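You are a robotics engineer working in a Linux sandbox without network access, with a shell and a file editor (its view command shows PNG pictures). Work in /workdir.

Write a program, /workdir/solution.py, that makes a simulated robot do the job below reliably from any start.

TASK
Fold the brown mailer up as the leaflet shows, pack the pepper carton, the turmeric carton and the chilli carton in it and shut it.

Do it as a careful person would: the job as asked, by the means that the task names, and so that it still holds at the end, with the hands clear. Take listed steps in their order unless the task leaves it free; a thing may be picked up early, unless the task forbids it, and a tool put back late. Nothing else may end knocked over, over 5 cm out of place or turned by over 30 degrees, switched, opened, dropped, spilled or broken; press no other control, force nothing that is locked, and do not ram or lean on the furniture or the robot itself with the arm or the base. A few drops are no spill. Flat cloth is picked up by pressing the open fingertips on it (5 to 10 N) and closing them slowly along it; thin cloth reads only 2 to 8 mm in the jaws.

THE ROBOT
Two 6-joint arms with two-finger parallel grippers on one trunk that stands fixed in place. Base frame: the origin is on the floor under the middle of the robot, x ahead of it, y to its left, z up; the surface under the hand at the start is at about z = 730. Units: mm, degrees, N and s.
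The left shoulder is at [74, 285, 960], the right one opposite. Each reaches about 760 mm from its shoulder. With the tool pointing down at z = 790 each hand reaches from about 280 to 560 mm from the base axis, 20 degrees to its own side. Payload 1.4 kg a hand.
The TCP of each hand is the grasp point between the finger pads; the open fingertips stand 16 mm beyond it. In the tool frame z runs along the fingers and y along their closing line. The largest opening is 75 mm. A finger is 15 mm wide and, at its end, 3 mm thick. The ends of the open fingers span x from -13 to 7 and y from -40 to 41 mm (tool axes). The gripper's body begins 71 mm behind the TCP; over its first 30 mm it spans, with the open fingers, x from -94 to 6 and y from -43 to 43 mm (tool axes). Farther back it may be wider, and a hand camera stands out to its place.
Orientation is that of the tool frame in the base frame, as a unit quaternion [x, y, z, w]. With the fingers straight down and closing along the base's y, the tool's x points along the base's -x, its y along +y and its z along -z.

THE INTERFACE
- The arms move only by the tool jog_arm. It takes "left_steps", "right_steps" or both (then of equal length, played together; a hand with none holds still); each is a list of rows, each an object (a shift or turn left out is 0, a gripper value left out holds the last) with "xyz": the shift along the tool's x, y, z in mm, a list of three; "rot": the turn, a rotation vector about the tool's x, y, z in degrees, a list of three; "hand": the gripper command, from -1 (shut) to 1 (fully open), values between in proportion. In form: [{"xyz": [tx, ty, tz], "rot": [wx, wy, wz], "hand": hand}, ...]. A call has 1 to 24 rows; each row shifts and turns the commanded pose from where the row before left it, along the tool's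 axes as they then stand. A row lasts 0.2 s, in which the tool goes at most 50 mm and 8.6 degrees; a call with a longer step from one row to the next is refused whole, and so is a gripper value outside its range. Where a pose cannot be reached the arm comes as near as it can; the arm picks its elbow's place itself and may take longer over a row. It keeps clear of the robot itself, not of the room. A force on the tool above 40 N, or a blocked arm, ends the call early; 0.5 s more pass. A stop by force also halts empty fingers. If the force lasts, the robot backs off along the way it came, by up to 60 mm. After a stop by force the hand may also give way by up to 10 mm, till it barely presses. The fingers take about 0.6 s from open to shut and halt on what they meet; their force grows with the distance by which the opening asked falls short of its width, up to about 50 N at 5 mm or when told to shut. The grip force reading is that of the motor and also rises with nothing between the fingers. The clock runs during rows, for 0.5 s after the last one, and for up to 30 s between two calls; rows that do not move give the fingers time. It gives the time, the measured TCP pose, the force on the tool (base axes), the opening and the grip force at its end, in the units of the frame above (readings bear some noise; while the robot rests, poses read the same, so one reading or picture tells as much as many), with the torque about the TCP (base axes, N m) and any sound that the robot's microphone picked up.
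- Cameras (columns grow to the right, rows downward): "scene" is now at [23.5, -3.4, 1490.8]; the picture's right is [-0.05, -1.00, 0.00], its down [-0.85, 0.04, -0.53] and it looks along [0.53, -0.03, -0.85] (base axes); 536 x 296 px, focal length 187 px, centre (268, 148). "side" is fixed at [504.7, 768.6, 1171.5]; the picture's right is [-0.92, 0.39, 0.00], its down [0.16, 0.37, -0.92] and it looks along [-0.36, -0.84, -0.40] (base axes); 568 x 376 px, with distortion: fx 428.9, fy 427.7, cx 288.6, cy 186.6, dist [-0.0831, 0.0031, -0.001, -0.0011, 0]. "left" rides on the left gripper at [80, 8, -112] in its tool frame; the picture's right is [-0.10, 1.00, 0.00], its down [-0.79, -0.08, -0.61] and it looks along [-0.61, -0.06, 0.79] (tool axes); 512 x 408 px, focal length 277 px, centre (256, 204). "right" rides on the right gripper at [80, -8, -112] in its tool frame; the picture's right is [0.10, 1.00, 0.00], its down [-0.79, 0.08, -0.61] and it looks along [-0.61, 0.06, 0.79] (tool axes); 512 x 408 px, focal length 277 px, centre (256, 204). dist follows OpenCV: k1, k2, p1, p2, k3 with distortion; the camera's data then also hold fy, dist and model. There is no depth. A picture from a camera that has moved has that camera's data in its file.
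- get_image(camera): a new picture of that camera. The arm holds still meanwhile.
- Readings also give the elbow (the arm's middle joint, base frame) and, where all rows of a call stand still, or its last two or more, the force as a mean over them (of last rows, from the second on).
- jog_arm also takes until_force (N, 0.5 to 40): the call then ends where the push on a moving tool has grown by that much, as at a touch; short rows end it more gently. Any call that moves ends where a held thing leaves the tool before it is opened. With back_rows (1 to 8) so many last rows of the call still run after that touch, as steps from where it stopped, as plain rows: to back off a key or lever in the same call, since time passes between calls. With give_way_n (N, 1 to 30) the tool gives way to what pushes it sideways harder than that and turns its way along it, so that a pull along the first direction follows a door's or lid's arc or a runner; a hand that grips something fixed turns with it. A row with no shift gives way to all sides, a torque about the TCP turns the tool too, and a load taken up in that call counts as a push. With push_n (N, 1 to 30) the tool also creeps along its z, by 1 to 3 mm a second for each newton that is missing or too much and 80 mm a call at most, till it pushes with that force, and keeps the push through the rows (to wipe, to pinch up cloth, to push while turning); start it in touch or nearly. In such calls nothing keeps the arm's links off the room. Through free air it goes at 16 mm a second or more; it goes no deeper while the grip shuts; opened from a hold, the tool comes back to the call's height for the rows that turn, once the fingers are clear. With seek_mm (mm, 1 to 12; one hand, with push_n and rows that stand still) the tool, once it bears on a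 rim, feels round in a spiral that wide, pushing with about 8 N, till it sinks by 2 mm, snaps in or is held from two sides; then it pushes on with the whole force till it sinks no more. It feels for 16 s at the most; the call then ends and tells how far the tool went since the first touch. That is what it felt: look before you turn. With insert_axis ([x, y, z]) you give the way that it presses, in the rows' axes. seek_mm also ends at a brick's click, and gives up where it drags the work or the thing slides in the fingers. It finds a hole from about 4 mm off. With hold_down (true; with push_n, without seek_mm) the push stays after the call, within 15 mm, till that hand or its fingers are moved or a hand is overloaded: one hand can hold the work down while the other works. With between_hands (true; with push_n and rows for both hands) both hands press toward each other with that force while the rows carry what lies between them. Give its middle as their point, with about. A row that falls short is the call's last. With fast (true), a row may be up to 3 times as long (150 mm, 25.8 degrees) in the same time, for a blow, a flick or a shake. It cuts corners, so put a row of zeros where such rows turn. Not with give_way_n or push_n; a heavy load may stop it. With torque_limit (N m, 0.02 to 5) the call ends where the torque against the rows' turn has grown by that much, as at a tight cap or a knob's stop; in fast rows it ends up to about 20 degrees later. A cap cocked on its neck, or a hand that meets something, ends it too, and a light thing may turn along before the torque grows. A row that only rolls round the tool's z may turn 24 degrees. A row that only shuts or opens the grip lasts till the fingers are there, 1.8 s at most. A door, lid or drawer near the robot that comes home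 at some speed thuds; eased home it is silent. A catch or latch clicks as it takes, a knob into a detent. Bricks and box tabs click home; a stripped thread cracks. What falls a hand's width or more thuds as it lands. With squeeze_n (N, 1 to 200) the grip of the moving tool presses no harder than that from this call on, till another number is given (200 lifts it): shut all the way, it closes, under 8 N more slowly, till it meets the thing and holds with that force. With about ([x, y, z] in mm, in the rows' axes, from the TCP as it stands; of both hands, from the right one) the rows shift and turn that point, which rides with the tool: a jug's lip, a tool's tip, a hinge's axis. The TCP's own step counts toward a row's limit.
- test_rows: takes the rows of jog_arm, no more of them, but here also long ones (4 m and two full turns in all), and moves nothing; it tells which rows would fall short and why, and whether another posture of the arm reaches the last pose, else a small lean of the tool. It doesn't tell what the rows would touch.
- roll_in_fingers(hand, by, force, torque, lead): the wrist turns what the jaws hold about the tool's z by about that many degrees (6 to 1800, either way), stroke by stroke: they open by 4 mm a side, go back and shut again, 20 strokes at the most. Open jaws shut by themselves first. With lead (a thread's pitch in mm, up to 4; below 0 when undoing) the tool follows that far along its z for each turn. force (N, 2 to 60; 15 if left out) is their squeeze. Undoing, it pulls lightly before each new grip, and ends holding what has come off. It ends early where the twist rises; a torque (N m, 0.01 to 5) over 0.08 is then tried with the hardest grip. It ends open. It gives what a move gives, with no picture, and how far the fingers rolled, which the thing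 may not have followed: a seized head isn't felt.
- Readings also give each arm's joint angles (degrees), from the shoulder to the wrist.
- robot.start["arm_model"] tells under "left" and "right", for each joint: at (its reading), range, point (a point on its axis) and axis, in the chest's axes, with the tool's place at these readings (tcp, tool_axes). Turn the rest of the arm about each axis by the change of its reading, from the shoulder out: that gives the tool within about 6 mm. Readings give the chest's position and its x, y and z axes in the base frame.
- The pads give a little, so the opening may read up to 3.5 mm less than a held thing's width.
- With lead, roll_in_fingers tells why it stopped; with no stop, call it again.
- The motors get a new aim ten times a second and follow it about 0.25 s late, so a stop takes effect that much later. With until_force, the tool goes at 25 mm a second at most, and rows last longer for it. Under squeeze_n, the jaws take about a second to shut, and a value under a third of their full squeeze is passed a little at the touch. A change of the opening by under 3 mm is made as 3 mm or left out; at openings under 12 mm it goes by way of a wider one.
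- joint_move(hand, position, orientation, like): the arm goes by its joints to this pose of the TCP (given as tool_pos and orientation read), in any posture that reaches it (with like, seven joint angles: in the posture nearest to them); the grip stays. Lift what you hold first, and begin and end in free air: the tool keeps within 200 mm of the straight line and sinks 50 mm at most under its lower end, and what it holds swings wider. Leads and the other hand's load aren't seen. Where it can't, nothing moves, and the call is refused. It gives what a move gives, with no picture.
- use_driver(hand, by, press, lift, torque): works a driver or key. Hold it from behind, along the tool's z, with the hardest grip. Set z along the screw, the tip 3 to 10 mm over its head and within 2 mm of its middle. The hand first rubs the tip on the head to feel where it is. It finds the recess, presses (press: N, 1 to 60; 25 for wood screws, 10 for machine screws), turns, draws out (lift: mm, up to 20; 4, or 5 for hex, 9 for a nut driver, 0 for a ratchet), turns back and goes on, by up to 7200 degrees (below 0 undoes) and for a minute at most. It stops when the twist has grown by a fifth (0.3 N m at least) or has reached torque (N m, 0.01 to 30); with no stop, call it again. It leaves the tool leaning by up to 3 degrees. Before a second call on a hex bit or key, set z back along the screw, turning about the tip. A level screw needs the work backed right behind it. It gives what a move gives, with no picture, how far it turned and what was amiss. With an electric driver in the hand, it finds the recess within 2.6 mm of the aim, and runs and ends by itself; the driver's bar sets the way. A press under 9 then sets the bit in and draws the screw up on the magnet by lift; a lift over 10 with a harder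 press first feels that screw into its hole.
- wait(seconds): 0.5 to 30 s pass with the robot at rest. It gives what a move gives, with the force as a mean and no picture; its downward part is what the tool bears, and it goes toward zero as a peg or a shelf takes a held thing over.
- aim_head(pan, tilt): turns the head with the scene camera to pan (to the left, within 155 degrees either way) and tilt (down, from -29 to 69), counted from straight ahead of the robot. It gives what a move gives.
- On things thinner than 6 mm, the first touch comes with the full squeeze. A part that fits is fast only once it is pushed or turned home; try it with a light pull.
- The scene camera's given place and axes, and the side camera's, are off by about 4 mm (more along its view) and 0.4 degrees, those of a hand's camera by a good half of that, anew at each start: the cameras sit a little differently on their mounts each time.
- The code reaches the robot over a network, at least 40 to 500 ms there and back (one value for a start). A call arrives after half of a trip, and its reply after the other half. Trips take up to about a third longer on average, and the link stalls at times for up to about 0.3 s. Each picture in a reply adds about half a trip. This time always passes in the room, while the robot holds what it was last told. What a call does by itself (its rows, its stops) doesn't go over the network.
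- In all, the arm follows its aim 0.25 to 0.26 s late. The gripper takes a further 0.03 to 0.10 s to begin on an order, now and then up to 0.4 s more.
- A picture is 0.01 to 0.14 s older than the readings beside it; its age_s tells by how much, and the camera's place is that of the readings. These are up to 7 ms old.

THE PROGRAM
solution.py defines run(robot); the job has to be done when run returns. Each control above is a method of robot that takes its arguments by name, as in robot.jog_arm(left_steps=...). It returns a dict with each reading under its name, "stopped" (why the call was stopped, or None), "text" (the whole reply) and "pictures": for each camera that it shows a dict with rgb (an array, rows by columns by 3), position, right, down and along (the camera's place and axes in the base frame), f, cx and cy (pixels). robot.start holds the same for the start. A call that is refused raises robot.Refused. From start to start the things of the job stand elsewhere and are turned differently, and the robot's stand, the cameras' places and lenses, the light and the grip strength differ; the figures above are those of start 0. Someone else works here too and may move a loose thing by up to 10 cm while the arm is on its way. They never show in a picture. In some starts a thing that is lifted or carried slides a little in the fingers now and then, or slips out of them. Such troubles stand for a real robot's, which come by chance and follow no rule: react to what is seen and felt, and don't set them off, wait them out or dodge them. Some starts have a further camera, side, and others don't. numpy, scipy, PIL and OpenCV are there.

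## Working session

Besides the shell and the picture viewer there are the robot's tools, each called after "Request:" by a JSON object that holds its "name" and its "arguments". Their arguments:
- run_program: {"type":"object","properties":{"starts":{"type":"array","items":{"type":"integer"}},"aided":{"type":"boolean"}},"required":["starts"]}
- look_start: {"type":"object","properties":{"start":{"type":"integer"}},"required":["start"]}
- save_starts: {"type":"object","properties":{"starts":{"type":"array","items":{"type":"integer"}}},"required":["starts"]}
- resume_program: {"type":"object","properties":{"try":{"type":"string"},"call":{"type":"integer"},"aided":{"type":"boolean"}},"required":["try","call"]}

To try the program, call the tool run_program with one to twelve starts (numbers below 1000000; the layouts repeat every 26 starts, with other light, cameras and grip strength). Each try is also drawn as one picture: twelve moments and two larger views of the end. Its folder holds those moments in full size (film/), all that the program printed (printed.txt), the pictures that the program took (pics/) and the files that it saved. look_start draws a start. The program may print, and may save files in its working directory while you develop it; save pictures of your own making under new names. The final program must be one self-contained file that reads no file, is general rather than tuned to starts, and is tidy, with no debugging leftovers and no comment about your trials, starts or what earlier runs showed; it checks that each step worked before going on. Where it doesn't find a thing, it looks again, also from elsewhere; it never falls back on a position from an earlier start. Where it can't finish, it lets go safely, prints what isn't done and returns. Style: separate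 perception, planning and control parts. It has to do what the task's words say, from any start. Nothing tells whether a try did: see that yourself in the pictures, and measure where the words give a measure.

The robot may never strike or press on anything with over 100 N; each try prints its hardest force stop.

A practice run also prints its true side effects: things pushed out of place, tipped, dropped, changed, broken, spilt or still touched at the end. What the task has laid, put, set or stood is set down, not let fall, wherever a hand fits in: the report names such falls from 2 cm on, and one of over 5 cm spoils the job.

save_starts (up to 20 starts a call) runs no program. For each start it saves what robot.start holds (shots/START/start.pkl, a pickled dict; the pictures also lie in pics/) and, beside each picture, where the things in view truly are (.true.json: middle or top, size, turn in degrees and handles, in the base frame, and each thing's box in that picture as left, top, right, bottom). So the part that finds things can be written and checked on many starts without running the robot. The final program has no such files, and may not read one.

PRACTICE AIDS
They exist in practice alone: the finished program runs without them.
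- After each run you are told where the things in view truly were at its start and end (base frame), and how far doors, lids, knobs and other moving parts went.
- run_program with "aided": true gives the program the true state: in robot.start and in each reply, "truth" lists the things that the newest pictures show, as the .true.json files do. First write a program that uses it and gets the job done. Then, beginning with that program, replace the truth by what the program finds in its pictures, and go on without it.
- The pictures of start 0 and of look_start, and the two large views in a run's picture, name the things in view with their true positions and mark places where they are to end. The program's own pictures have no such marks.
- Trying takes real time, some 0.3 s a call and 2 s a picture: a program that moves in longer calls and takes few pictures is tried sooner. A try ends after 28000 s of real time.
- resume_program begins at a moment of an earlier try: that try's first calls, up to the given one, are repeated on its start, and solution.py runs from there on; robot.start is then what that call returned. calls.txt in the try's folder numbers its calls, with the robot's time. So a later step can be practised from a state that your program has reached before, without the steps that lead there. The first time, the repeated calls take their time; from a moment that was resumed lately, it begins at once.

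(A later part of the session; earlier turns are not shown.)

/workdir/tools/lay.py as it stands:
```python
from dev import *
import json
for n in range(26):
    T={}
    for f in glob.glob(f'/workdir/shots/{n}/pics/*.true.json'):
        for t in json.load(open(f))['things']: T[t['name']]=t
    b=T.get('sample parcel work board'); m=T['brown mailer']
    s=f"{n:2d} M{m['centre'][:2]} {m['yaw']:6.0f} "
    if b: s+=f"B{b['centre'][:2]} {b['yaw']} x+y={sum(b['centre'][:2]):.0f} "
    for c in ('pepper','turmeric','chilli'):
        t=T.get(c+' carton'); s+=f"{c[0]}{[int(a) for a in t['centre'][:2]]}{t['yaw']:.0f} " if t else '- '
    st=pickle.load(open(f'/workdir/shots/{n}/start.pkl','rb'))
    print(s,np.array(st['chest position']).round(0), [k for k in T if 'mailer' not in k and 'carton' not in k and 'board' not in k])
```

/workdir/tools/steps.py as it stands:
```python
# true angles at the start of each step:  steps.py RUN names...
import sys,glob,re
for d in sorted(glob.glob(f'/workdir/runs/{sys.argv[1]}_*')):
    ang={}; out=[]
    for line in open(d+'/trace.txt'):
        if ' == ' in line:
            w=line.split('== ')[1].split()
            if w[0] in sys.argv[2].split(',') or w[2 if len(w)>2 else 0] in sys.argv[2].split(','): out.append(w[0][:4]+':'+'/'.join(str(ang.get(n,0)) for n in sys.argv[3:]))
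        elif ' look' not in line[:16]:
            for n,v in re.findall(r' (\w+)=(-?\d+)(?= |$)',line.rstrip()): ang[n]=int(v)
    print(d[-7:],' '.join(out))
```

```bash
cd /workdir && cat src/track.py
```

```text
CREASES = [name for name in PANELS if name != 'base']
NUMBER = {name: k for k, name in enumerate(PANELS)}


def lineage(name):
    return [] if name == 'base' else lineage(PANELS[name][0]) + [name]


class Edges:
    """Short straight pieces of the mailer's cut edges and creases, and of the board's rim."""
    SAMPLES = 8
    BOARD = len(PANELS)

    def __init__(self):
        rows = []
        for k, (parent, _, _, outline) in enumerate(PANELS.values()):
            for points in self.pieces(outline, 22):
                along = unit(points[-1] - points[0])
                beside = set(panel_at(points.mean(0) + np.outer([-1, 1], np.cross(along, Z))).tolist()) - {k}
                if beside <= {-1, NUMBER.get(parent)}:
                    rows.append((points, k, max(beside, default=-1)))
        corners = np.array([[1, 1, 0], [-1, 1, 0], [-1, -1, 0], [1, -1, 0]]) * [*BOARD / 2, 0]
        rows += [(points, self.BOARD, -1) for points in self.pieces(corners, 45)]
        self.points, self.panel, self.mate = map(np.array, zip(*rows))
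        self.moved_by = np.array([[crease in lineage(name) for crease in CREASES] for name in [*PANELS, 'base']])[self.panel]

    def pieces(self, outline, longest):
        for a, b in zip(outline, np.roll(outline, -1, 0)):
            count = int(np.ceil(np.linalg.norm(b - a) / longest))
            if np.linalg.norm(b - a) > 8:
                t = (np.arange(count * self.SAMPLES) + 0.5) / (count * self.SAMPLES)
                yield from (a + (b - a) * t[:, None]).reshape(count, -1, 3)


EDGES = Edges()


def covered(points, eye, frames, exempt=lambda panel: False):
    """Which points lie behind a panel of the mailer."""
    hidden = np.zeros(points.shape[:-1], bool)
    way = np.linalg.norm(points - eye, axis=-1)
    for k, T in enumerate(frames):
        p, e = (points - T[:3, 3]) @ T[:3, :3], (eye - T[:3, 3]) @ T[:3, :3]
        t = p[..., 2] / (p[..., 2] - e[2] + 1e-9)
        hidden |= (t * way > 1.5) & (t < 1) & (panel_at(p + t[..., None] * (e - p)) == k) & np.logical_not(exempt(k))
    return hidden


class Sighting:
    """The pieces of edge that a picture should show, and how strongly it shows an edge at each offset across them."""
    PAD = 9

    def __init__(self, picture, mailer, board, angles, reach, wanted=True):
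        self.picture, eye = picture, picture.camera[:3, 3]
        self.frames = np.array([mailer @ F for F in panel_frames(angles).values()] + [board])
        self.reach, index = reach, np.flatnonzero(np.broadcast_to(wanted, len(EDGES.panel)))
        frames, flat = self.frames[EDGES.panel[index]], EDGES.points[index].copy()
        local_eye = np.einsum('nji,nj->ni', frames[:, :3, :3], eye - frames[:, :3, 3])
        on_board, crease = EDGES.panel[index] == EDGES.BOARD, EDGES.mate[index] >= 0
        side_seen = ((local_eye - flat[:, 0]) * np.cross(flat[:, -1] - flat[:, 0], Z)).sum(1) > 0
        flat[..., 2] = np.select([crease, on_board & side_seen], [0.8 * np.sign(local_eye[:, 2]), -BOARD_THICKNESS])[:, None]
        points = flat @ frames[:, :3, :3].transpose(0, 2, 1) + frames[:, None, :3, 3]
        pixels, depth = picture.project(points)
        own = lambda k: ((EDGES.panel[index] == k) | (EDGES.mate[index] == k))[:, None]
        shown = (picture.sample(picture.free, pixels) > 0.99) & (depth > 30) & ~covered(points, eye, self.frames[:-1], own)
        run = pixels[:, -1] - pixels[:, 0]
        length = np.linalg.norm(run, axis=1)
        keep = (shown.sum(1) >= 5) & (length > 2.5) & (depth.min(1) > 30)
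        self.index, self.points, self.on_board = index[keep], points[keep].mean(1), on_board[keep]
        if not keep.any():
            return
        self.pixels, shown, frames = pixels[keep].mean(1), shown[keep], frames[keep]
        self.normals = run[keep] @ [[0, 1], [-1, 0]] / length[keep, None]
        local = apply(inv(picture.camera), self.points)
        slant = (self.normals * local[:, :2]).sum(1) / local[:, 2]
        self.gradient = np.column_stack([self.normals, -slant]) * picture.f / local[:, 2:] @ picture.camera[:3, :3].T
        fold = np.array([0.0] + [angles[name] for name in CREASES] + [0.0])[EDGES.panel[self.index]]
        self.band = crease[keep] & (np.abs(fold) < 25) & (local_eye[keep, 2] > 0)
        in_plane = np.linalg.norm(np.cross(self.gradient, frames[:, :3, 2]), axis=1)
        self.step = np.where(self.band, np.clip(in_plane, 0.6, 2.5), 1.0)
        self.weight = np.minimum(1, length[keep] * shown.mean(1) / 10) * np.where(self.on_board, 0.5, 1)
        offsets = np.arange(-reach - self.PAD, reach + self.PAD + 1)[:, None, None] * (self.step[:, None] * self.normals)
        grid = pixels[keep][:, None] + offsets.transpose(1, 0, 2)[:, :, None]
        free = picture.sample(picture.free, grid) * shown[:, None]
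        profile = (picture.sample(picture.tones, grid) * free[..., None]).sum(2) / (free.sum(2)[..., None] + 1e-6)
        self.table = self.respond(profile, free.sum(2) > 3.5)

    def respond(self, profile, known):
        """Cut edges and folds show as a step or a thin dark line, flat creases as a dark band."""
        span = lambda data, a, b: sum(np.roll(data, -t, 1) for t in range(a, b + 1)) / (b - a + 1)
        light = profile[..., 0]
        step = (span(profile, 1, 2) - span(profile, -2, -1)) / STEP_SCALE
        line = (np.minimum(span(light, 2, 3), span(light, -3, -2)) - light) / LINE_SCALE
        band = ((span(light, 4, 6) + span(light, -6, -4)) / 2 - span(light, -1, 1)
                - 0.3 * np.abs(span(light, 4, 6) - span(light, -6, -4))) / BAND_SCALE
        power = np.where(self.band[:, None], np.maximum(band, 0) ** 2, (step ** 2).sum(2) + np.maximum(line, 0) ** 2)
        strength = np.log1p(power) * (np.where(self.band[:, None], span(known * 1.0, -6, 6), span(known * 1.0, -3, 3)) > 0.99)
        return np.tanh(np.maximum(strength - span(strength, -5, 5), 0) / PEAK_SCALE)[:, self.PAD:-self.PAD]

    def peaks(self):
        """The offset (pixels) and strength of the likeliest edge across each piece."""
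        ticks = np.arange(-self.reach, self.reach + 1)
        best = (self.table * np.exp(-0.5 * (ticks / self.reach) ** 2)).argmax(1)
        near = self.table ** 2 * (np.abs(ticks - ticks[best, None]) <= 2)
        return (near @ ticks) / (near.sum(1) + 1e-9) * self.step, self.table[np.arange(len(best)), best]

    def support(self):
        """How well each piece is borne out close to its expected place."""
        return self.table[:, self.reach - 1:self.reach + 2].max(1)


LINE_SCALE, BAND_SCALE, PEAK_SCALE = 0.025, 0.02, 0.8


def twists(T):
    """Columns of (turn, shift) for a degree about, and a millimetre along, each axis of a frame."""
    turns = T[:3, :3] * np.pi / 180
    return np.block([[turns, np.zeros((3, 3))], [np.cross(T[:3, 3], turns.T).T, T[:3, :3]]])


def hinge_twist(T, point, axis):
    turn = T[:3, :3] @ axis * np.pi / 180
    return np.r_[turn, np.cross(apply(T, point), turn)]


def joined(sightings, part):
    """One array for the pieces of all pictures."""
    return np.concatenate([part(seen) for seen in sightings] or [[]])


class Tracker:
    """Keeps the mailer's pose, its fold angles and the arms' calibration in step with the pictures (a Kalman filter).

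    The state ends with what holds for one look only: how the mailer rocks, and how each hand wobbles."""
    MAILER, BOARD, FOLDS = slice(0, 3), slice(3, 6), slice(6, 22)
    ARM, KEPT, ROCK = {RIGHT: slice(22, 46), LEFT: slice(46, 70)}, slice(0, 70), slice(70, 73)
    LEVEL, UPRIGHT = [3, 4, 2], [0, 1, 5]
    ARM_SPREAD = [0.7] * 3 + [7, 7, 3] + [1.2, 1.5, 1.5, 2.2, 2.2, 2.5] + [0.5, 1.2, 1.2, 1.2, 1.2, 0.7] + [0.3] * 3 + [1.5, 1.5, 2.5]
    ROCK_SPREAD, WOBBLE_SPREAD = [0.7, 0.7, 0.7], [0.25] * 3 + [0.8] * 3
    FINGERTIPS = np.array([[6.3, -39.5, 16.0], [6.3, 39.5, 16.0]])
    UNSURE, BORNE_OUT, WELL_BORNE_OUT = 3.0, 0.6, 0.76

    def __init__(self, arms, world):
        self.arms, self.world = arms, world
        self.cov = np.diag(np.r_[[5, 5, 1.5], [6, 6, 0.7], [0.3] * 16, self.ARM_SPREAD * 2] ** 2)
        self.random = np.random.default_rng(0)
        self.pictures, self.fits = [], dict.fromkeys(arms, 0)

    def loosened(self, cov, shift, turn, folds):
        more = np.zeros(len(cov))
        more[self.MAILER] = np.square([shift, shift, turn])
        more[self.FOLDS] = np.maximum(np.square([folds.get(name, 0.0) for name in CREASES]) - np.diag(cov)[self.FOLDS], 0)
        return cov + np.diag(more)

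    def loosen(self, shift=0.0, turn=0.0, **folds):
        """The mailer may have moved, and these creases turned, by about so much."""
        self.cov = self.loosened(self.cov, shift, turn, folds)

    def settle(self, **folds):
        """These creases are known to be at these angles."""
        self.world.angles.update(folds)
        rows = [self.FOLDS.start + CREASES.index(name) for name in folds]
        self.cov[rows] = self.cov[:, rows] = 0
        self.cov[rows, rows] = 1

    def doubts(self, cov):
        return dict(zip(CREASES, np.sqrt(np.diag(cov)[self.FOLDS])))

    def knows_arms(self, closely=False):
        """Whether both arms have been seen in a first few postures, or in many."""
        return min(self.fits.values()) >= (8 if closely else 2)

    def wobble(self, picture):
        first = self.ROCK.stop + 6 * self.pictures.index(picture)
        return slice(first, first + 6)

    def gather(self):
        w, x = self.world, np.zeros(self.ROCK.stop + 6 * len(self.pictures))
        x[self.MAILER], x[self.BOARD] = ([*T[:2, 3], heading(T)] for T in (w.mailer, w.board))
        x[self.FOLDS] = [w.angles[name] for name in CREASES]
        for side, arm in self.arms.items():
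            x[self.ARM[side]] = arm.errors
        return x

    def adopt(self, x):
        w = self.world
        w.mailer, w.board = level(*x[self.MAILER], BOARD_Z + 1), level(*x[self.BOARD], BOARD_Z)
        w.angles.update(zip(CREASES, x[self.FOLDS]))
        for side, arm in self.arms.items():
            arm.recalibrate(x[self.ARM[side]].copy())
        self.place_cameras(x)

    def place_cameras(self, x):
        for side, arm in self.arms.items():
            arm.set_errors(x[self.ARM[side]])
        for picture in self.pictures:
            if picture.arm:
                picture.follow_arm(x[self.wobble(picture)])

    def sight(self, x, reach, wanted=True):
        """The edges as they would lie in the pictures if the state were x."""
        self.place_cameras(x)
        mailer = level(*x[self.MAILER], BOARD_Z + 1) @ nudge(np.zeros(3), np.insert(x[self.ROCK], [2, 2, 2], 0))
        model = mailer, level(*x[self.BOARD], BOARD_Z), dict(zip(CREASES, x[self.FOLDS]))
        return [seen for picture in self.pictures if len((seen := Sighting(picture, *model, reach, wanted)).index)]

    def slopes(self, seen):
        """By how many pixels each piece moves across itself for each part of the state."""
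        lever, picture = np.column_stack([np.cross(seen.points, seen.gradient), seen.gradient]), seen.picture
        J, on_mailer = np.zeros((len(lever), self.ROCK.stop + 6 * len(self.pictures))), ~seen.on_board[:, None]
        mailer, board = (twists(pose(np.eye(3), T[:3, 3])) for T in seen.frames[[0, -1]])
        J[:, self.MAILER] = lever @ mailer[:, self.LEVEL] * on_mailer
        J[:, self.ROCK] = lever @ twists(seen.frames[0])[:, self.UPRIGHT] * on_mailer
        J[:, self.BOARD] = lever @ board[:, self.LEVEL] * ~on_mailer
        hinges = [hinge_twist(seen.frames[NUMBER[name]], *PANELS[name][1:3]) for name in CREASES]
        J[:, self.FOLDS] = lever @ np.transpose(hinges) * EDGES.moved_by[seen.index]
        if arm := picture.arm:
            q = picture.joints
            links = arm.mount @ np.array(arm.kin.frames(q + arm.offsets(q)))
            joints = np.transpose([hinge_twist(*joint) for joint in zip(links, arm.kin.points, arm.kin.axes)])
            parts = [twists(pose(np.eye(3), arm.kin.base)), joints, joints * arm.swing(q), twists(picture.camera)]
            J[:, self.ARM[arm.side]] = -lever @ np.hstack(parts)
            J[:, self.wobble(picture)] = -lever @ twists(picture.tool)
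        return J

    def search(self, x, cov, wanted):
        """The likeliest state over a wide range, found by drawing ever closer samples."""
        J = joined(self.sight(x, 2, wanted), lambda seen: self.slopes(seen) / seen.step[:, None])
        if len(J) < 8:
            return x
        spread = np.sqrt(np.percentile(((J @ cov) * J).sum(1), 80))
        reach = int(np.clip(3 * spread, 6, 70))
        sightings = self.sight(x, reach, wanted)
        table, weight = joined(sightings, lambda seen: seen.table), joined(sightings, lambda seen: seen.weight)
        values, vectors = np.linalg.eigh(cov)
        root = vectors * np.sqrt(np.maximum(values, 0))
        _, sizes, modes = np.linalg.svd(J @ root, full_matrices=False)
        basis = root @ modes[sizes >= min(0.3 * np.sqrt(len(J)), sizes[0])].T
        moves, rows, ticks = np.float32(J @ basis), np.arange(len(J)), np.arange(-reach, reach + 1)

        def scores(z, width):
            soft = (table[:, :, None] * np.exp(-0.5 * ((ticks[:, None] - ticks) / width) ** 2, dtype=np.float32)).max(1)
            soft = np.pad((soft - soft.mean(1, keepdims=True) * (reach > 12)) * weight[:, None], ((0, 0), (1, 1)))
            cells = np.clip(np.float32(z) @ moves.T + reach + 1.5, 0, len(ticks) + 1).astype(np.int32)
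            return soft[rows, cells].sum(1) - 0.25 * (z ** 2).sum(1)

        z, width = self.random.normal(size=(6000, basis.shape[1])) * 1.2, max(spread / 4, 1.5)
        whitening = 1 / np.sqrt((moves ** 2).mean(0))
        for _ in range(9):
            best = z[np.argsort(scores(z, width))[-40:]]
            z = np.repeat(best, 40, 0)
            z += self.random.normal(size=z.shape) * np.minimum(0.7 * width * whitening, 0.6) * (np.arange(len(z)) % 40 > 0)[:, None]
            width = max(0.72 * width, 1.2)
        return x + basis @ best[-1]

    def scan(self, x, crease, unsure):
        """The angle at which the panels on a crease are borne out best: it may have been missed, but hardly folded much further."""
        k = self.FOLDS.start + CREASES.index(crease)
        others = [n for n, name in enumerate(CREASES) if name in unsure and crease in lineage(name)[:-1]]
        wanted = EDGES.moved_by[:, CREASES.index(crease)] & ~(EDGES.moved_by[:, others].any(1) & (EDGES.mate != NUMBER[crease]))
        wanted &= (EDGES.panel != NUMBER[crease]) | (EDGES.mate < 0)

        def score(angle):
            sightings = self.sight(np.r_[x[:k], angle, x[k + 1:]], 2, wanted)
            surprise = min(0.25 * ((angle - x[k]) / unsure[crease]) ** 2, 2.0)
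            return joined(sightings, lambda seen: (seen.support() - 0.3) * seen.weight).sum() - surprise

        return max([x[k], *np.arange(-46, min(x[k] + 34, 136), 2.0)], key=score)

    def hunt(self, pictures):
        """Places (x, y, yaw) far around the last one at which the mailer's edges lie best on like edges of the pictures."""
        world, yaws = self.world, np.arange(-52, 53, 4.0)
        shifts = np.mgrid[-138:139:6, -138:139:6, :1].reshape(3, -1).T
        scores = np.zeros((len(yaws), len(shifts)))
        for picture in pictures:
            maps = picture.edge_maps()
            for row, yaw in zip(scores, yaws):
                seen = Sighting(picture, world.mailer @ pose(rot(Z, yaw)), world.board, world.angles, 1, EDGES.panel < EDGES.BOARD)
                if len(seen.index):
                    pixels = np.clip(picture.project(seen.points + shifts[:, None])[0] + 0.5, 0, np.array(maps.shape[1::-1]) - 1).astype(int)
                    ways = np.rint(np.arctan2(*seen.normals.T[::-1]) / np.pi * maps.shape[2]).astype(int) % maps.shape[2]
                    row += maps[pixels[..., 1], pixels[..., 0], ways] @ seen.weight
        for _ in range(3):
            k, n = np.unravel_index(scores.argmax(), scores.shape)
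            yield [*(world.mailer[:3, 3] + shifts[n])[:2], heading(world.mailer) + yaws[k]]
            scores[np.ix_(np.abs(yaws - yaws[k]) < 10, np.linalg.norm(shifts - shifts[n], axis=1) < 20)] = -np.inf

    def fingertips(self, picture):
        """Rows of (slopes, miss in pixels) that tie the camera's seat to the open fingertips in its picture."""
        rows, seat = [], slice(self.ARM[picture.arm.side].stop - 6, self.ARM[picture.arm.side].stop)
        for tip in apply(picture.tool, self.FINGERTIPS):
            pixel, _ = picture.project(tip)
            grid = pixel + np.dstack(np.meshgrid(np.arange(-12, 12, 0.25), np.arange(-12, 16, 0.25)))
            light = np.exp(picture.sample(picture.tones, grid)[..., 0])
            dark, bright = np.percentile(light[-16:], 20), np.percentile(light[:12], 5)
            finger = light < (dark + bright) / 2
            top = finger.any(1).argmax()
            cap = grid[top:top + 8][finger[top:top + 8]]
            if bright > 2 * dark and finger[top:].any(1).all() and 12 < top < 84 and np.ptp(cap[:, 0]) < 9:
                miss = np.array([cap[:, 0].mean(), cap[0, 1]]) - pixel
                J = np.zeros((2, self.ROCK.stop + 6 * len(self.pictures)))
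                moved = [picture.camera @ inv(nudge(np.zeros(3), change)) @ inv(picture.camera) for change in np.eye(6)]
                J[:, seat] = np.transpose([picture.project(apply(T, tip))[0] - pixel for T in moved])
                if miss @ np.linalg.solve(J[:, seat] @ self.cov[seat, seat] @ J[:, seat].T + np.eye(2), miss) < 14:
                    rows += zip(J, miss)
        return rows

    def refine(self, prior, x, cov, wanted=True):
        """The state and its covariance after pulling each piece to the edge next to it."""
        after = cov
        for reach in (4, 3, 3):
            sightings = self.sight(x, reach, wanted)
            if not sightings:
                break
            miss, strength = joined(sightings, lambda seen: np.transpose(seen.peaks())).T
            noise = 1.0 + (0.8 * joined(sightings, lambda seen: np.linalg.norm(seen.gradient, axis=1))) ** 2
            weight = joined(sightings, lambda seen: seen.weight) * np.maximum(strength - 0.15, 0) / (noise + miss ** 2)
            J = joined(sightings, self.slopes)
            for picture in self.pictures:
                for row, off in self.fingertips(picture) if picture.arm and picture.opening > 73 else ():
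                    J, miss, weight = np.vstack([J, row]), np.r_[miss, off], np.r_[weight, 0.5]
            after = np.linalg.solve(np.eye(len(x)) + cov @ (J.T * weight) @ J, cov)
            x = prior + after @ (J.T * weight) @ (miss + J @ (x - prior))
        return x, (after + after.T) / 2

    def fit(self, start, doubt):
        """The share of the mailer's edges that the pictures bear out, the state and its covariance, from a first guess."""
        cov = np.diag(np.r_[np.zeros(self.KEPT.stop), self.ROCK_SPREAD, self.WOBBLE_SPREAD * len(self.pictures)] ** 2)
        cov[self.KEPT, self.KEPT] = doubt
        unsure = {name: spread for name, spread in self.doubts(doubt).items() if spread > self.UNSURE}
        loose = EDGES.moved_by[:, [CREASES.index(name) for name in unsure]].sum(1)
        sure = loose <= (np.isin(EDGES.panel, [NUMBER[name] for name in unsure]) & (EDGES.mate >= 0))
        prior, x = start.copy(), self.search(start, cov, sure)
        if unsure:
            x, _ = self.refine(prior, x, cov, sure)
        for crease in unsure:
            k = self.FOLDS.start + CREASES.index(crease)
            prior[k] = x[k] = self.scan(x, crease, unsure)
        x, cov = self.refine(prior, x, cov)
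        self.sightings = self.sight(x, 2)
        weight = joined(self.sightings, lambda seen: seen.weight * ~seen.on_board)
        return joined(self.sightings, Sighting.support) @ weight / (weight.sum() + 3), x, cov[self.KEPT, self.KEPT]

    def update(self, pictures, far=False):
        """Fits the model to pictures, near the last pose or far around it, and keeps a fit that they bear out."""
        self.pictures = pictures
        before = self.gather()
        starts = [np.r_[place, before[self.MAILER.stop:]] for place in self.hunt(pictures)] if far else [before]
        self.share, x, cov = max((self.fit(start, self.cov) for start in starts), key=lambda fit: fit[0])
        if 0.4 < self.share < self.WELL_BORNE_OUT and self.world.angles['front'] > 30:
            refolded = self.fit(x, self.loosened(cov, 1, 0.5, dict.fromkeys(self.world.loose_flaps(), 9)))
            if refolded[0] > self.share + 0.04:
                self.share, x, cov = refolded
        self.place_cameras(before)
        if self.share < self.BORNE_OUT:
            return False
        for side, arm in self.arms.items():
            self.fits[side] += any(picture.arm is arm for picture in pictures)
        self.cov = cov
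        self.adopt(x)
        return True
```

```bash
cd /workdir && cat src/x_dev.py && cat tools/mk.sh && cat tools/tr.sh && cat /tmp/e1.py && cat tools/mock.py && ls; nproc
```

```text
import pickle, zlib, time, traceback, sys
np.set_printoptions(suppress=True, precision=1, linewidth=160)
TRUE_NAMES = {'front wall': 'front', 'back wall': 'back', 'lid': 'lid', 'tuck flap': 'tuck'}
for _s in ('left', 'right'):
    for _a, _b in (('front ear', 'fear'), ('back ear', 'bear'), ('lid wing', 'wing'), ('outer wall', 'outer'), ('wall top', 'top'), ('inner wall', 'inner')):
        TRUE_NAMES[f'{_s} {_a}'] = _b + _s[0].upper()


class Stop(Exception):
    pass


class Spy:
    """Wraps the robot: logs calls and keeps the newest truth."""
    def __init__(self, robot):
        self.robot, self.start, self.Refused = robot, robot.start, robot.Refused
        self.things, self.log, self.last, self.before, self.fresh = {}, [], robot.start, 0, set()
        self.see(robot.start)

    def see(self, r):
        for t in r.get('truth') or []:
            self.things[t['name']] = t

    def __getattr__(self, name):
        def call(**k):
            r = getattr(self.robot, name)(**k)
            self.see(r)
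            if 'time' in r: self.last = r
            keep = {a: b for a, b in r.items() if a not in ('text', 'pictures')}
            if name == 'get_image':
                self.fresh |= {t['name'] for t in r.get('truth') or []}
                shot = r['pictures'][k['camera']]
                if shot: keep['shot'] = {a: b for a, b in shot.items() if a != 'rgb'}
            self.log.append(dict(call=name, args=k, reply=keep))
            return r
        return call

    def calls(self):
        return self.before + len(self.log)

    def angles(self):
        return {TRUE_NAMES[n[13:]]: t['now'] for n, t in self.things.items() if 'now' in t and n[13:] in TRUE_NAMES}

    def pose(self, name, z):
        t = self.things[name]
        return level(t['centre'][0], t['centre'][1], t['yaw'], z)


def state_of(job):
    tr = job.eyes.tracker
    return dict(arms={s: (a.command, a.aim.__dict__, a.sent_opening, a.errors, a.reading, a.width) for s, a in job.arms.items()},
                world=pickle.loads(pickle.dumps(job.world.__dict__)), cov=tr.cov.copy(), fits=dict(tr.fits),
                own={k: v for k, v in job.__dict__.items() if isinstance(v, (int, float, str, bool, set, type(None))) and not k.startswith('x_')})


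def restore(job, state):
    job.world.__dict__.update(state['world'])
    job.__dict__.update(state['own'])
    job.eyes.tracker.cov, job.eyes.tracker.fits = state['cov'], state['fits']
    for s, (command, aim, opening, errors, reading, width) in state['arms'].items():
        a = job.arms[s]
        a.set_errors(errors)
        a.command, a.aim, a.sent_opening, a.reading, a.width = command, Aim(**aim), opening, reading, width


class DevJob(Job):
    def __init__(self, robot):
        self.spy = Spy(robot)
        self.x_mock = type(robot).__name__ == 'Mock'
        super().__init__(self.spy)
        self.shown, self.looks, self.trace, self.x_depth = {}, [], open('trace.txt', 'w'), 0
        if self.x_mock:
            return robot.attach(self)
        eyes, tracker = self.eyes, self.eyes.tracker
        picture, update, find, play = eyes.picture, tracker.update, eyes.find_cartons, self.driver.play

        def picture2(side=None, *a):
            p = picture(side, *a)
            p.call, p.readings = len(self.spy.log) - 1, {s: (a.reading, a.width) for s, a in self.arms.items()}
            return p

        def update2(pictures, far=False):
            state, unsure = state_of(self), [n for n, d in tracker.doubts(tracker.cov).items() if d > 3]
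            t0 = time.process_time()
            ok = update(pictures, far)
            fresh = {TRUE_NAMES.get(n[13:]) for n in self.spy.fresh}
            self.looks.append(dict(state=state, pictures=[(p.call, p.arm and p.arm.side, p.readings) for p in pictures], things=dict(self.spy.things), fresh=fresh, ok=ok))
            s = f'look{len(self.looks) - 1} {"".join(p.arm.name[0] if p.arm else "s" for p in pictures)} {tracker.share:.2f}{" FAR" * far}{"" if ok else " REJECTED"} {time.process_time() - t0:.1f}s'
            if ok and 'brown mailer' in self.spy.things:
                D, A, doubts = inv(self.spy.pose('brown mailer', 741)) @ self.world.mailer, self.spy.angles(), tracker.doubts(tracker.cov)
                s += f' dM{np.r_[D[:2, 3], heading(D)]}'
                s += ''.join(f' {n}{"" if n in fresh else "?"}={A[n]:.0f}:{self.world.angles[n] - A[n]:+.0f}' + (f'~{doubts[n]:.0f}' if doubts[n] > 3 else '')
                             for n in A if n in unsure or (n in fresh and abs(self.world.angles[n] - A[n]) > 4))
                self.spy.fresh = set()
            self.say(s, False)
            return ok

        def find2(pictures, *a, **k):
            found = find(pictures, *a, **k)
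            s = 'cartons'
            for n, d in found.items():
                s += f' {n} ~{d:.0f}'
                if n + ' carton' in self.spy.things:
                    T = self.spy.pose(n + ' carton', 748)
                    D, B = inv(T) @ self.world.cartons[n], inv(self.spy.pose('brown mailer', 741)) @ T
                    s += f' at{T[:2, 3]} d{np.r_[(self.world.cartons[n] - T)[:2, 3], wrap(2 * heading(D)) / 2]}'
                    if np.abs(B[:2, 3]).max() < 80: s += f' BOX{np.r_[B[:2, 3], wrap(2 * heading(B)) / 2, self.spy.things[n + " carton"]["centre"][2]]}'
            self.say(s, False)
            return found

        def play2(*a):
            try:
                play(*a)
            finally:
                st = [f for f in traceback.extract_stack() if f.name not in ('play2', 'move', 'ensure', '<lambda>', 'stroke')]
                self.say('/'.join(f.name for f in st[-2:]))

        eyes.picture, tracker.update, eyes.find_cartons, self.driver.play = picture2, update2, find2, play2

    def say(self, tag, moved=True):
        s = f"#{self.spy.calls()} {self.spy.last['time']:.0f}s {tag}"
        if moved and 'brown mailer' in self.spy.things:
            ang = {n: a for n, a in self.spy.angles().items() if abs(a - self.shown.get(n, 0)) > 1.6}
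            self.shown.update(ang)
            t, M = self.spy.things['brown mailer'], self.world.mailer
            s += f" M{t['centre'][0]:.0f},{t['centre'][1]:.0f},{t['yaw']:.0f}" + (f" tilt{t['tilt']}" if t['tilt'] else '') + ''.join(f' {n}={a:.0f}' for n, a in ang.items())
            for side, arm in self.arms.items():
                if M is not None and (arm.name + '_steps') in self.spy.log[-1]['args'] and 'reach' not in tag:
                    f = np.array([side, 1, 1])
                    s += f" |{arm.name[0]} {(apply(inv(M), arm.where()) * f).round(0)} e{(M[:3, :3].T @ (arm.where() - arm.aim.point) * f).round(0) if 0 else ''} F{(M[:3, :3].T @ arm.force * f).round(0)} w{arm.width:.0f}".replace('. ', ' ').replace('.]', ']').replace(' e ', ' ')
            if self.spy.last.get('heard'): s += f" HEARD {self.spy.last['heard']}"
        print(s, file=self.trace, flush=True)

    def ensure(self, what, done, action, tries=3):
        def action2():
            n = self.spy.calls()
            if self.x_mock:
                print('==', what)
            else:
                self.say(f'== {what}', False)
                if self.x_depth == 1:
                    print(f"#{n} {self.spy.last['time']:.0f}s {what}")
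                    pickle.dump(dict(state_of(self), things=self.spy.things, calls=n, model=self.spy.start['arm_model'], key=self.spy.last['left_tool_pos']), open(f'cp_{n:03d}.pkl', 'wb'))
            if STOP and STOP in what:
                raise Stop()
            try:
                action()
            except Trouble as t:
                self.say(f'TROUBLE {t}', False)
                raise
        self.x_depth += 1
        try:
            super().ensure(what, done, action2, tries)
        finally:
            self.x_depth -= 1

    def save(self):
        pickle.dump({'log': self.spy.log, 'start': {k: v for k, v in self.spy.start.items() if k != 'pictures'}, 'looks': self.looks, 'before': self.spy.before}, open('log.pkl', 'wb'))


def run(robot):
    states = pickle.loads(zlib.decompress(bytes.fromhex(RESUME))) if RESUME else []
    state = min(states, key=lambda s: np.abs(np.subtract(s['key'], robot.start['left_tool_pos'])).sum()) if states else None
    if state:
        robot.start.setdefault('arm_model', state['model'])
        robot.start['truth'] = list(state['things'].values())
    job = DevJob(robot)
    if state:
        restore(job, state)
        job.spy.before = state['calls']
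    try:
        (EXPERIMENT or Job.work)(job)
        print('ALL DONE', job.spy.last['time'])
    except Stop:
        print('stopped', job.spy.last['time'])
    except Exception:
        print("CRASH", " < ".join(f"{f.name}:{f.lineno}" for f in traceback.extract_tb(sys.exc_info()[2])[::-1][:6]), repr(sys.exc_info()[1]))
    if not job.x_mock:
        job.save()
#!/bin/bash
# mk.sh: final program.  mk.sh dev [STOP] [run:call ...]: with the practice wrapper
cd /workdir
parts="src/kin.py src/blank.py src/solid.py src/arms.py src/world.py src/pic.py src/track.py src/cartons.py src/route.py src/stage.py src/strokes.py src/job.py"
if [ "$1" = dev ]; then
python3 - "${@:2}" > /tmp/x_head.py <<'Q'
import sys,glob,pickle,zlib
stop=sys.argv[1] if len(sys.argv)>1 and sys.argv[1]!='-' else ''
S=[]
for a in sys.argv[2:]:
    r,c=a.split(':'); S.append(pickle.load(open(glob.glob(f'/workdir/runs/{r}/cp_{int(c):03d}.pkl')[0],'rb')))
print(f'\nEXPERIMENT=None\nSTOP={stop!r}\nRESUME={zlib.compress(pickle.dumps(S)).hex() if S else ""!r}')
Q
cat $parts /tmp/x_head.py src/x_dev.py $EXP > solution.py
else cat $parts src/main.py > solution.py; fi
python3 -c "import ast;ast.parse(open('/workdir/solution.py').read())"; date
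#!/bin/bash
# tr.sh run from-pattern [lines]
grep -v "reach M[-0-9,]*\( tilt[0-9]*\)\?$" /workdir/runs/$1/trace.txt | sed -n "/$2/,\$p" | sed 's/action2\///' | cut -c1-${W:-190} | head -${3:-40}
def EXPERIMENT(job):
    ensure = job.ensure
    def ensure2(what, done, action, tries=3):
        try:
            ensure(what, done, action, 1 if 'shutting' in what or 'standing' in what else min(tries, 2) if 'packing' in what or 'rolling' in what else tries)
        except Failure:
            if 'standing' not in what: raise
    job.ensure = ensure2
    try:
        job.work()
    finally:
        if not job.x_mock:
            for c in ('scene', 'left', 'right'):
                job.robot.get_image(camera=c)
            print(job.spy.angles())
# kinematic mock: plays solution.py (dev build) with perfect perception, reports clearances after each move
import sys,os,copy,pickle,json,glob,time,traceback
sys.path.insert(0,'/workdir/tools')
import numpy as np, geo
from dev import tile
G={'__name__':'sol'}; exec(compile(open('/workdir/solution.py').read(),'solution.py','exec'),G); globals().update({k:v for k,v in G.items() if not k.startswith('__')})
NAMES=[f'f{i}' for i in range(6) for s in 'ab']+['body','motor','cam','rod','j5','l4','j4','fore']
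BOARDS={1:(449,53),2:(520,-18),4:(520,-18),11:(484,-14),15:(414,18),19:(449,-18)}
LEVEL=int(os.environ.get('ALL',0))
class Mock:
    class Refused(Exception): pass
    def __init__(s,n=1):
        s.start=pickle.load(open(f'/workdir/shots/{n}/start.pkl','rb')); s.num=n
        T={}
        for f in glob.glob(f'/workdir/shots/{n}/pics/*.true.json'):
            for t in json.load(open(f))['things']: T[t['name']]=t
        s.things=T
        s.T={h:pose(Rot.from_quat(s.start[h+'_orientation']).as_matrix(),s.start[h+'_tool_pos']) for h in ('left','right')}
        s.w={h:75 for h in s.T}; s.t=0; s.n=0; s.worst={}; s.ims=[]; s.tags=[]
    def attach(s,job):
        s.job=job; w=job.world; tr=job.eyes.tracker; P=lambda t,z: level(*t['centre'][:2],t['yaw'],z)
        def blank(scene):
            b=s.things.get('sample parcel work board'); w.board=P(b,740) if b else level(*BOARDS[s.num],-45,740)
            if w.mailer is None:
                w.mailer=P(s.things['brown mailer'],741)
                for c in ('pepper','turmeric','chilli'): w.cartons[c]=P(s.things[c+' carton'],748.5)
            return True
        def update(pictures,far=False):
            s.t+=1
            for p in pictures:
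                if p.arm: tr.fits[p.arm.side]+=1
            return True
        def picture(side=None,carton=None):
            if carton is not None: s.held=1
            s.t+=.5; return type('P',(),{'arm':job.arms.get(side)})
        job.eyes.find_blank=job.eyes.find_mailer=blank; tr.update=update; job.eyes.picture=picture
        def fc(p,names=('pepper','turmeric','chilli'),doubt=0):
            if doubt:
                for k,n in enumerate(names):
                    if n not in w.cartons: w.cartons[n]=w.mailer@pose(p=[job.stager.SLOTS[k][1],6,9])
            return {n:1 for n in names if n in w.cartons}
        job.eyes.find_cartons=fc
        play,stroke=job.driver.play,job.stroke
        def play2(*a):
            play(*a)
            st=[f.name for f in traceback.extract_stack() if f.name not in ('play2','move','ensure','<lambda>','stroke','stroke2','action2')]
            s.tag='/'.join(st[-2:]); s.pending and s.mark(s.tag)
        def stroke2(side,keys,speed=60.,rest=0):
            s.pending=False
            for k,key in enumerate(keys):
                stroke(side,[key],speed); s.t-=.9*(k>0); s.mark(f'{s.tag}.{k}')
            s.pending=True
        s.pending=True; job.driver.play=play2; job.stroke=stroke2; job.say=lambda t,m=True: print('   ',t)
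        G['print']=lambda *a,**k: None if str(a[0]).startswith('==') and not LEVEL else print(*a,**k)
        job.driver.sounds=lambda:'click'
    def low(s,k,v,info):
        if k not in s.worst or v<s.worst[k][0]: s.worst[k]=(v,info)
    def check(s):
        S={}
        for a in s.job.arms.values():
            q=a.kin.ik(s.T[a.name]); S[a.name]=so=a.solids(q,s.w[a.name]); p,r=so.beads()
            room=np.minimum(q-a.kin.limits[:,0],a.kin.limits[:,1]-q); room[2]-=20
            s.low(a.name[0]+'m',room.min(),f'j{room.argmin()+1}')
            s.low(a.name[0]+'plat',(TRUNK.distances(p)-r).min(),'')
            s.low(a.name[0]+'floor',(s.job.world.headroom(p)-r)[so.owner>=10].min(),'')
        p,r=S['left'].beads(); d=S['right'].distances(p)-r; s.low('arms',d.min(),NAMES[d.min(1).argmin()]); s.S=S
    def mark(s,tag):
        s.check(); w=s.job.world; fr=panel_frames(w.angles); out=''
        for h,so in s.S.items():
            hits=[]
            for n,p in [] if w.mailer is None else [(n,apply(w.mailer@fr[n],p)) for n,p in PANEL_POINTS.items()]+[(n,apply(T,CARTON_TOP)) for n,T in w.cartons.items()]:
                P=p[p[:,2]>745]
                if len(P):
                    d=so.distances(P).min(1)
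                    if d.min()<5: hits.append(f'{n}:{NAMES[d.argmin()]}:{d.min():.0f}')
            if hits: out+=f' {h[0]}[{" ".join(hits)}]'
        lim={'m':4,'plat':9,'floor':-1,'arms':18}
        bad=' '.join(f'{k}={v[0]:.0f}{v[1]}' for k,v in s.worst.items() if v[0]<lim[k if k=='arms' else k[1:]])
        rep=bad==getattr(s,'bad',''); s.bad=bad
        if (bad and not rep) or (out and LEVEL) or LEVEL>1: print(f'{s.t:4.0f}s {tag:14s}',out if LEVEL else '','  !!'+bad if bad else '')
        s.worst={}
        if any(a in tag for a in sys.argv[1:]):
            hands={a.name:(a.pose_at(a.kin.ik(s.T[a.name])),s.w[a.name]) for a in s.job.arms.values()}
            for eye in json.loads(os.environ.get('EYES','[[60,-520,330],[520,160,300]]')):
                s.ims.append(geo.scene(w.mailer,w.angles,hands,eye,tag,620,size=(480,400)))
    def reply(s):
        s.n+=1
        r=dict(time=s.t,stopped=None,text='')
        for h in s.T:
            r[h+'_tool_pos']=s.T[h][:3,3].tolist(); r[h+'_orientation']=Rot.from_matrix(s.T[h][:3,:3]).as_quat().tolist()
            r[h+'_contact_force']=[0,0,4.]; r[h+'_gripper_width']=38.2 if abs(s.w[h]-30)<.1 and any(f.name in ('take_carton','pack') for f in traceback.extract_stack()) else max(s.w[h],1.2)
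        return r
    def jog_arm(s,left_steps=None,right_steps=None,**k):
        S={h:v for h,v in (('left',left_steps),('right',right_steps)) if v}
        for i in range(len(next(iter(S.values())))):
            for h,v in S.items():
                assert np.linalg.norm(v[i]['xyz'])<=50 and np.linalg.norm(v[i]['rot'])<=8.6
                s.T[h]=s.T[h]@pose(from_rotvec(v[i].get('rot',[0,0,0])),v[i].get('xyz',[0,0,0]))
                if 'hand' in v[i]: s.w[h]=(v[i]['hand']+1)*37.5
            s.t+=.2; s.check()
        s.t+=.9
        return s.reply()
    def wait(s,seconds): s.t+=seconds; return s.reply()
    def aim_head(s,**k): return s.reply()
os.chdir('/tmp')
for n in os.environ.get('START','1').split(','):
    m=Mock(int(n)); t0=time.time(); print('######## start',n)
    G['run'](m); print('cpu',round(time.time()-t0))
    if m.ims: tile(m.ims,4,'m')
old
pics
runs
shots
solution.py
src
start0
tools
v
2
```

```bash
cd /workdir && python3 tools/steps.py 047 ears back lid front 2>&1 | head -30; cat tools/ed.py; python3 tools/lay.py
```

```text
start28 fold:159/9/53 fold:79/9/88
start29 fold:158/8/58 fold:77/8/89
start31 fold:158/8/56 fold:79/8/89
start32 fold:159/8/57 fold:78/8/90
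start33 fold:157/12/54 fold:82/12/93 fold:76/12/93
start36 fold:160/9/52 fold:86/9/92 fold:79/9/90
start39 fold:157/8/58 fold:78/8/88
start40 fold:158/9/56 fold:78/9/89
start41 fold:158/9/56 fold:77/9/89
start44 fold:157/9/55 fold:86/7/93 fold:78/7/93
start46 fold:162/8/52 fold:78/12/91 fold:78/9/91
start48 fold:78/9/58 fold:77/0/94 fold:58/0/94 fold:57/0/88
def sub(f,a,b,n=1):
    f='/workdir/src/'+f+'.py'; s=open(f).read(); assert s.count(a)>=1,(f,a); open(f,'w').write(s.replace(a,b) if n==0 else s.replace(a,b,n))
def cut(f,a,b,new=''):
    f='/workdir/src/'+f+'.py'; s=open(f).read(); i=s.index(a); j=s.index(b,i+1) if b else len(s); open(f,'w').write(s[:i]+new+s[j:])
 0 M[237.0, -30.0]    -90 B[305.0, -30.0] -90.0 x+y=275 p[276, 310]-164 t[217, -333]-117 c[354, -392]95  [ -0.  -0. 960.] []
 1 M[401.0, 5.0]    -45 p[256, 248]-132 t[552, -187]-11 c[677, -146]-64  [  0.   0. 960.] []
 2 M[472.0, -66.0]    -45 p[385, 172]-72 t[704, -135]-22 c[714, -325]-17  [  0.  -0. 960.] []
 3 M[472.0, -66.0]    -45 B[520.0, -18.0] -45.0 x+y=502 p[310, 218]-2 t[591, -317]116 c[670, -124]160  [  0.   0. 960.] []
 4 M[472.0, -66.0]    -45 p[397, 173]-70 t[610, -318]28 c[689, -200]-80  [ -0.  -0. 960.] []
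 5 M[441.0, 36.0]    -25 B[520.0, 53.0] -45.0 x+y=573 p[313, 301]-17 t[615, -208]-98 c[750, -226]1  [ -0.  -0. 960.] []
 6 M[472.0, 5.0]    -45 B[520.0, 53.0] -45.0 x+y=573 p[269, 75]-117 t[670, -270]139 c[755, -199]-151  [  0.  -0. 960.] []
 7 M[401.0, -66.0]    -45 B[449.0, -18.0] -45.0 x+y=431 p[216, 96]106 t[538, -317]134 c[593, -133]124  [ -0.  -0. 960.] []
 8 M[472.0, 5.0]    -45 B[520.0, 53.0] -45.0 x+y=573 p[339, 243]-136 t[742, -218]161 c[639, -236]69  [  0.   0. 960.] []
 9 M[472.0, 5.0]    -45 B[520.0, 53.0] -45.0 x+y=573 p[313, 271]-69 t[637, -268]-89 c[715, -231]35  [ -0.   0. 960.] []
10 M[400.0, 29.0]   -171 B[449.0, -18.0] -45.0 x+y=431 p[184, 120]-130 t[544, -255]122 c[629, -329]107  [ -0.   0. 960.] []
11 M[435.0, -63.0]    -46 p[272, 220]31 t[694, -294]-10 c[658, -108]100  [ -0.  -0. 960.] []
12 M[401.0, 5.0]    -45 B[449.0, 53.0] -45.0 x+y=502 p[269, 255]-87 t[562, -238]147 c[467, -187]124  [ -0.   0. 960.] []
13 M[401.0, -66.0]    -45 B[449.0, -18.0] -45.0 x+y=431 p[216, 7]-156 t[617, -248]51 c[595, -140]114  [  0.  -0. 960.] []
14 M[432.0, -94.0]    -18 B[438.0, -10.0] -45.0 x+y=428 p[230, 196]140 t[706, -233]90 c[591, -336]142  [ -0.  -0. 960.] []
15 M[366.0, -30.0]    -45 p[209, 223]76 t[601, -270]161 c[641, -203]-148  [ -0.  -0. 960.] []
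16 M[401.0, 5.0]    -45 B[449.0, 53.0] -45.0 x+y=502 p[242, 271]150 t[604, -281]-44 c[632, -90]-102  [ -0.   0. 960.] []
17 M[348.0, -14.0]    -45 B[365.0, 63.0] -45.0 x+y=428 p[234, 255]75 t[630, -144]52 c[526, -233]124  [ -0.  -0. 960.] []
18 M[499.0, -104.0]    -47 B[487.0, 8.0] -45.0 x+y=495 p[331, 228]-5 t[676, -260]-31 c[768, -223]61  [  0.  -0. 960.] []
19 M[401.0, -66.0]    -45 p[339, 158]103 t[580, -308]59 c[676, -245]-128  [  0.   0. 960.] []
20 M[453.0, 17.0]    -45 B[501.0, 65.0] -45.0 x+y=566 p[248, 286]-171 t[707, -219]-176 c[738, -125]-68  [  0.   0. 960.] []
21 M[409.0, -74.0]    -45 B[457.0, -26.0] -45.0 x+y=431 p[229, 222]46 t[668, -263]-64 c[479, -267]117  [ -0.   0. 960.] []
22 M[472.0, 5.0]    -45 B[520.0, 53.0] -45.0 x+y=573 p[330, 288]-161 t[609, -233]159 c[763, -155]-72  [  0.  -0. 960.] []
23 M[472.0, -66.0]    -45 B[520.0, -18.0] -45.0 x+y=502 p[371, 169]134 t[725, -185]-118 c[712, -289]156  [  0.   0. 960.] []
24 M[436.0, -30.0]    -45 B[484.0, 18.0] -45.0 x+y=502 p[238, 180]-33 t[572, -260]92 c[666, -293]81  [ -0.   0. 960.] []
25 M[401.0, 5.0]    -45 B[449.0, 53.0] -45.0 x+y=502 p[210, 288]-141 t[602, -138]123 c[713, -145]73  [  0.  -0. 960.] []
```

```bash
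cd /workdir && W=230 tools/tr.sh 047_start28 "== shutting" 75
```

```text
#281 534s == shutting the lid
#283 545s shut_lid/take_lid M394,15,-85 |l [59 46 84] F[ 0 -1  1] w1
#284 546s shut_lid/tilt_lid M388,4,-90 lid=3 |l [59 42 84] F[ 0  2 -0] w1
#288 550s look42 rr 0.81 0.6s dM[-1.4 -7.1 -0. ] topL=90:-5 lid=3:+1 tuck=0:+7
#290 556s shut_lid/fold_wing M387,3,-90 wingR=92 |r [78 16 93] F[ 2  3 -1] w56
#291 559s shut_lid/fold_wing M392,4,-90 wingR=172 |r [56 16 83] F[ 1 -1  6] w4
#292 561s shut_lid/release_lid M391,6,-91 tilt1 |l [129  23 106] F[ 1  0 -1] w56
#296 568s look43 ll 0.88 0.8s dM[-1.9 -8.2  0.3] topL=90:-5 wingR=172:+0 tuck=0:+6
#298 574s shut_lid/fold_wing M392,6,-91 wingL=88 |l [79 13 96] F[ 1 -0  0] w56
#299 577s shut_lid/fold_wing M395,5,-92 wingL=172 |l [57 14 86] F[ 0 -2  5] w4
#300 580s shut_lid/release_lid M394,6,-92 wingL=92 |l [130  22 106] F[-2 -3  0] w56
#301 581s shut_lid/tilt_lid M394,5,-92 tilt1 lid=26 |r [56 30 81] F[1 0 5] w4
#302 585s go_to_view/reach M395,5,-92 tilt1 back=91
#305 587s look44 ll 0.88 1.0s dM[-1.1 -7.2 -0.1] topL=90:-5 wingL=92:+0 lid=26:-1 tuck=0:+4
#307 593s shut_lid M399,3,-92 lid=28 tuck=100 |l [ 14 -18 111] F[ 0 -5  3] w44
#308 594s shut_lid M402,2,-93 |l [ 13 -21 110] F[-2  4  1] w36
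#309 597s shut_lid/release_lid M402,2,-93 wingR=103 |r [130   6  92] F[-2 -0 -2] w56
#311 603s shut_lid M405,0,-93 lid=68 tuck=92 |l [ 11 -39  56] F[1 0 3] w36
#312 606s shut_lid M403,1,-93 lid=86 tuck=52 |l [ 14 -57  58] F[ 2 -3  4] w50
#313 608s withdraw/shift M391,18,-93 lid=46 |l [ 62  -5 157] F[-1  0 -2] w50
#317 612s look45 rl 0.91 1.1s dM[-1.3 -7.6 -0.2] topL=90:-5 lid=46:-2 wingR=103:-4 tuck=52:+5
```

```bash
cd /workdir && cat tools/steps.py; for s in 28 29 31 32 33 36 39 40 41 44 46 48; do echo -n "$s: "; grep -A3 "fold_back" runs/047_start$s/trace.txt | grep -o "back=[0-9]*" | tr '\n' ' '; echo; done; W=200 tools/tr.sh 047_start44 "== folding the back" 42
```

```text
# true angles at the start of each step:  steps.py RUN names...
import sys,glob,re
for d in sorted(glob.glob(f'/workdir/runs/{sys.argv[1]}_*')):
    ang={}; out=[]
    for line in open(d+'/trace.txt'):
        if ' == ' in line:
            w=line.split('== ')[1].split()
            if w[0] in sys.argv[2].split(',') or w[2 if len(w)>2 else 0] in sys.argv[2].split(','): out.append(w[0][:4]+':'+'/'.join(str(ang.get(n,0)) for n in sys.argv[3:]))
        elif ' look' not in line[:16]:
            for n,v in re.findall(r' (\w+)=(-?\d+)(?= |$)',line.rstrip()): ang[n]=int(v)
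    print(d[-7:],' '.join(out))
28: back=131 back=151 back=159 
29: back=129 back=150 back=158 
31: back=130 back=150 back=158 
32: back=130 back=150 back=159 
33: back=129 back=150 back=157 
36: back=132 back=152 back=160 
39: back=129 back=150 back=157 
40: back=130 back=150 back=158 
41: back=130 back=151 back=158 
44: back=132 back=150 back=157 
46: back=132 back=152 back=162 
48: back=132 back=147 back=113 back=83 
#96 163s == folding the back wall up
#98 170s fold_back/press M379,3,-92 topL=-0 |l [165  -5  -2] F[ 5  1 22] w53
#99 174s fold_back M379,2,-92 back=132 lid=2 |r [53 -2 57] F[-1  4 -1] w0
#100 176s fold_back M379,2,-92 fearR=-2 bearL=-13 back=150 lid=25 bearR=-13 wingR=17 |r [ 54 -15  25] F[ 3 -2 15] w0
#102 195s fold_back M379,1,-92 front=34 fearR=-4 bearL=-23 back=157 lid=17 bearR=-23 |r [135  76  47] F[-0 -4  1] w0
#103 196s withdraw/shift M377,5,-92 |l [191  -1  38] F[-0 -2 -1] w53
#104 200s go_to_view/reach M377,5,-92 front=55 fearR=-2 lid=9
#106 200s look27 rl 0.81 1.7s dM[-4.  -2.5  0.3] front=55:+12 bearL=-23:+1 back?=157:-62 lid=9:+3 bearR=-23:+1 wingR=17:-1
#106 200s == folding the ears in
#107 208s pinch_wall/reach M377,5,-92 back=96
#108 211s hold_wall/pinch_wall M379,11,-91 front=89 back=92 |r [ 53 -46  39] F[ 1 -3  2] w2
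#109 212s hold_wall/pinch_wall M384,8,-89 |r [ 58 -38  39] F[ 0 -3  1] w2
#110 214s fold_ears/hold_wall M384,7,-89 |r [ 53 -48  38] F[ 1 -1  8] w2
#114 218s look28 ll 0.77 0.2s dM[-4.8 -2.5 -0.5]
#116 227s fold_ears M380,-3,-94 front=93 bearL=52 |l [64 56 14] F[13  1  5] w0
#117 229s fold_ears M371,4,-88 bearL=24 |l [111 -11  42] F[-1  0 -3] w0
#119 239s fold_ears M375,2,-91 fearL=22 back=86 |l [ 44 -41  27] F[-0  2 -1] w0
#120 240s fold_ears M375,3,-91 |l [ 92 -13  76] F[-0  1 -2] w0
#121 243s go_to_view/reach M375,3,-91 lid=7
#124 245s look29 ll 0.81 2.4s dM[-4.6 -3.3 -0.3] front=93:+1 fearL=22:-0 bearL?=24:+1 back=85:-2 wingL=-1:+1
#124 245s == folding the ears in
#126 256s fold_ears M376,3,-90 bearL=171 back=78 |l [51 38 15] F[ 1 -1  3] w0
#127 258s fold_ears M376,4,-90 bearL=90 |l [110 -12  44] F[-1  0 -3] w0
#129 268s fold_ears M376,4,-90 fearL=172 |l [ 46 -34  27] F[-0  4 -1] w0
#130 270s fold_ears M376,4,-90 fearL=91 |l [ 92 -10  74] F[-2  4 -0] w0
#134 275s look30 ll 0.77 3.0s dM[-5.8 -3.2  0. ] front=92:-25 fearL=91:-1 bearL?=90:+1 back=78:-2 wingL=-1:+1
#134 275s == folding the ears in
#135 280s withdraw/shift M380,3,-88 front=72 |r [ 91 -39  76] F[-2  2 -2] w40
#137 285s hold_wall/pinch_wall M375,-1,-90 tilt1 front=89 back=80 |l [ 54 -46  39] F[ 1 -3  1] w1
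#138 286s hold_wall/pinch_wall M384,-5,-90 tilt1 |l [ 49 -37  39] F[ 1 -2  1] w1
#139 287s fold_ears/hold_wall M384,-5,-90 |l [ 55 -47  36] F[ 0  0 12] w1
#143 291s look31 rr 0.84 0.9s dM[-4.3 -4.  -0.1] front=90:+0
#145 301s fold_ears M385,-5,-90 back=77 bearR=170 |r [52 38 16] F[ 1 -1  2] w0
#146 303s fold_ears M385,-5,-90 bearR=89 |r [111 -11  44] F[-0  1 -3] w0
#148 313s fold_ears M385,-5,-90 fearR=172 |r [ 45 -37  26] F[ 0  4 -0] w0
#149 315s fold_ears M385,-5,-90 fearR=91 |r [ 93 -15  75] F[-1  0 -1] w0
#153 320s look32 rr 0.83 2.7s dM[-6.9 -3.8 -0.4] front=90:+1 fearR=91:-4 back=78:-2 bearR?=89:-3 wingR=17:-3
#153 320s == rolling the side walls in
#153 320s == standing the back wall up
#155 329s stand_back/take_lid M385,-5,-90 wingR=4 |r [60 59 79] F[ 1 -2  1] w1
#156 330s stand_back M385,-5,-90 back=92 lid=-19 |r [59 50 78] F[3 2 6] w1
#158 337s stand_back M384,-5,-90 back=85 lid=-4 wingR=13 |r [144  62 110] F[-2 -4  1] w40
```

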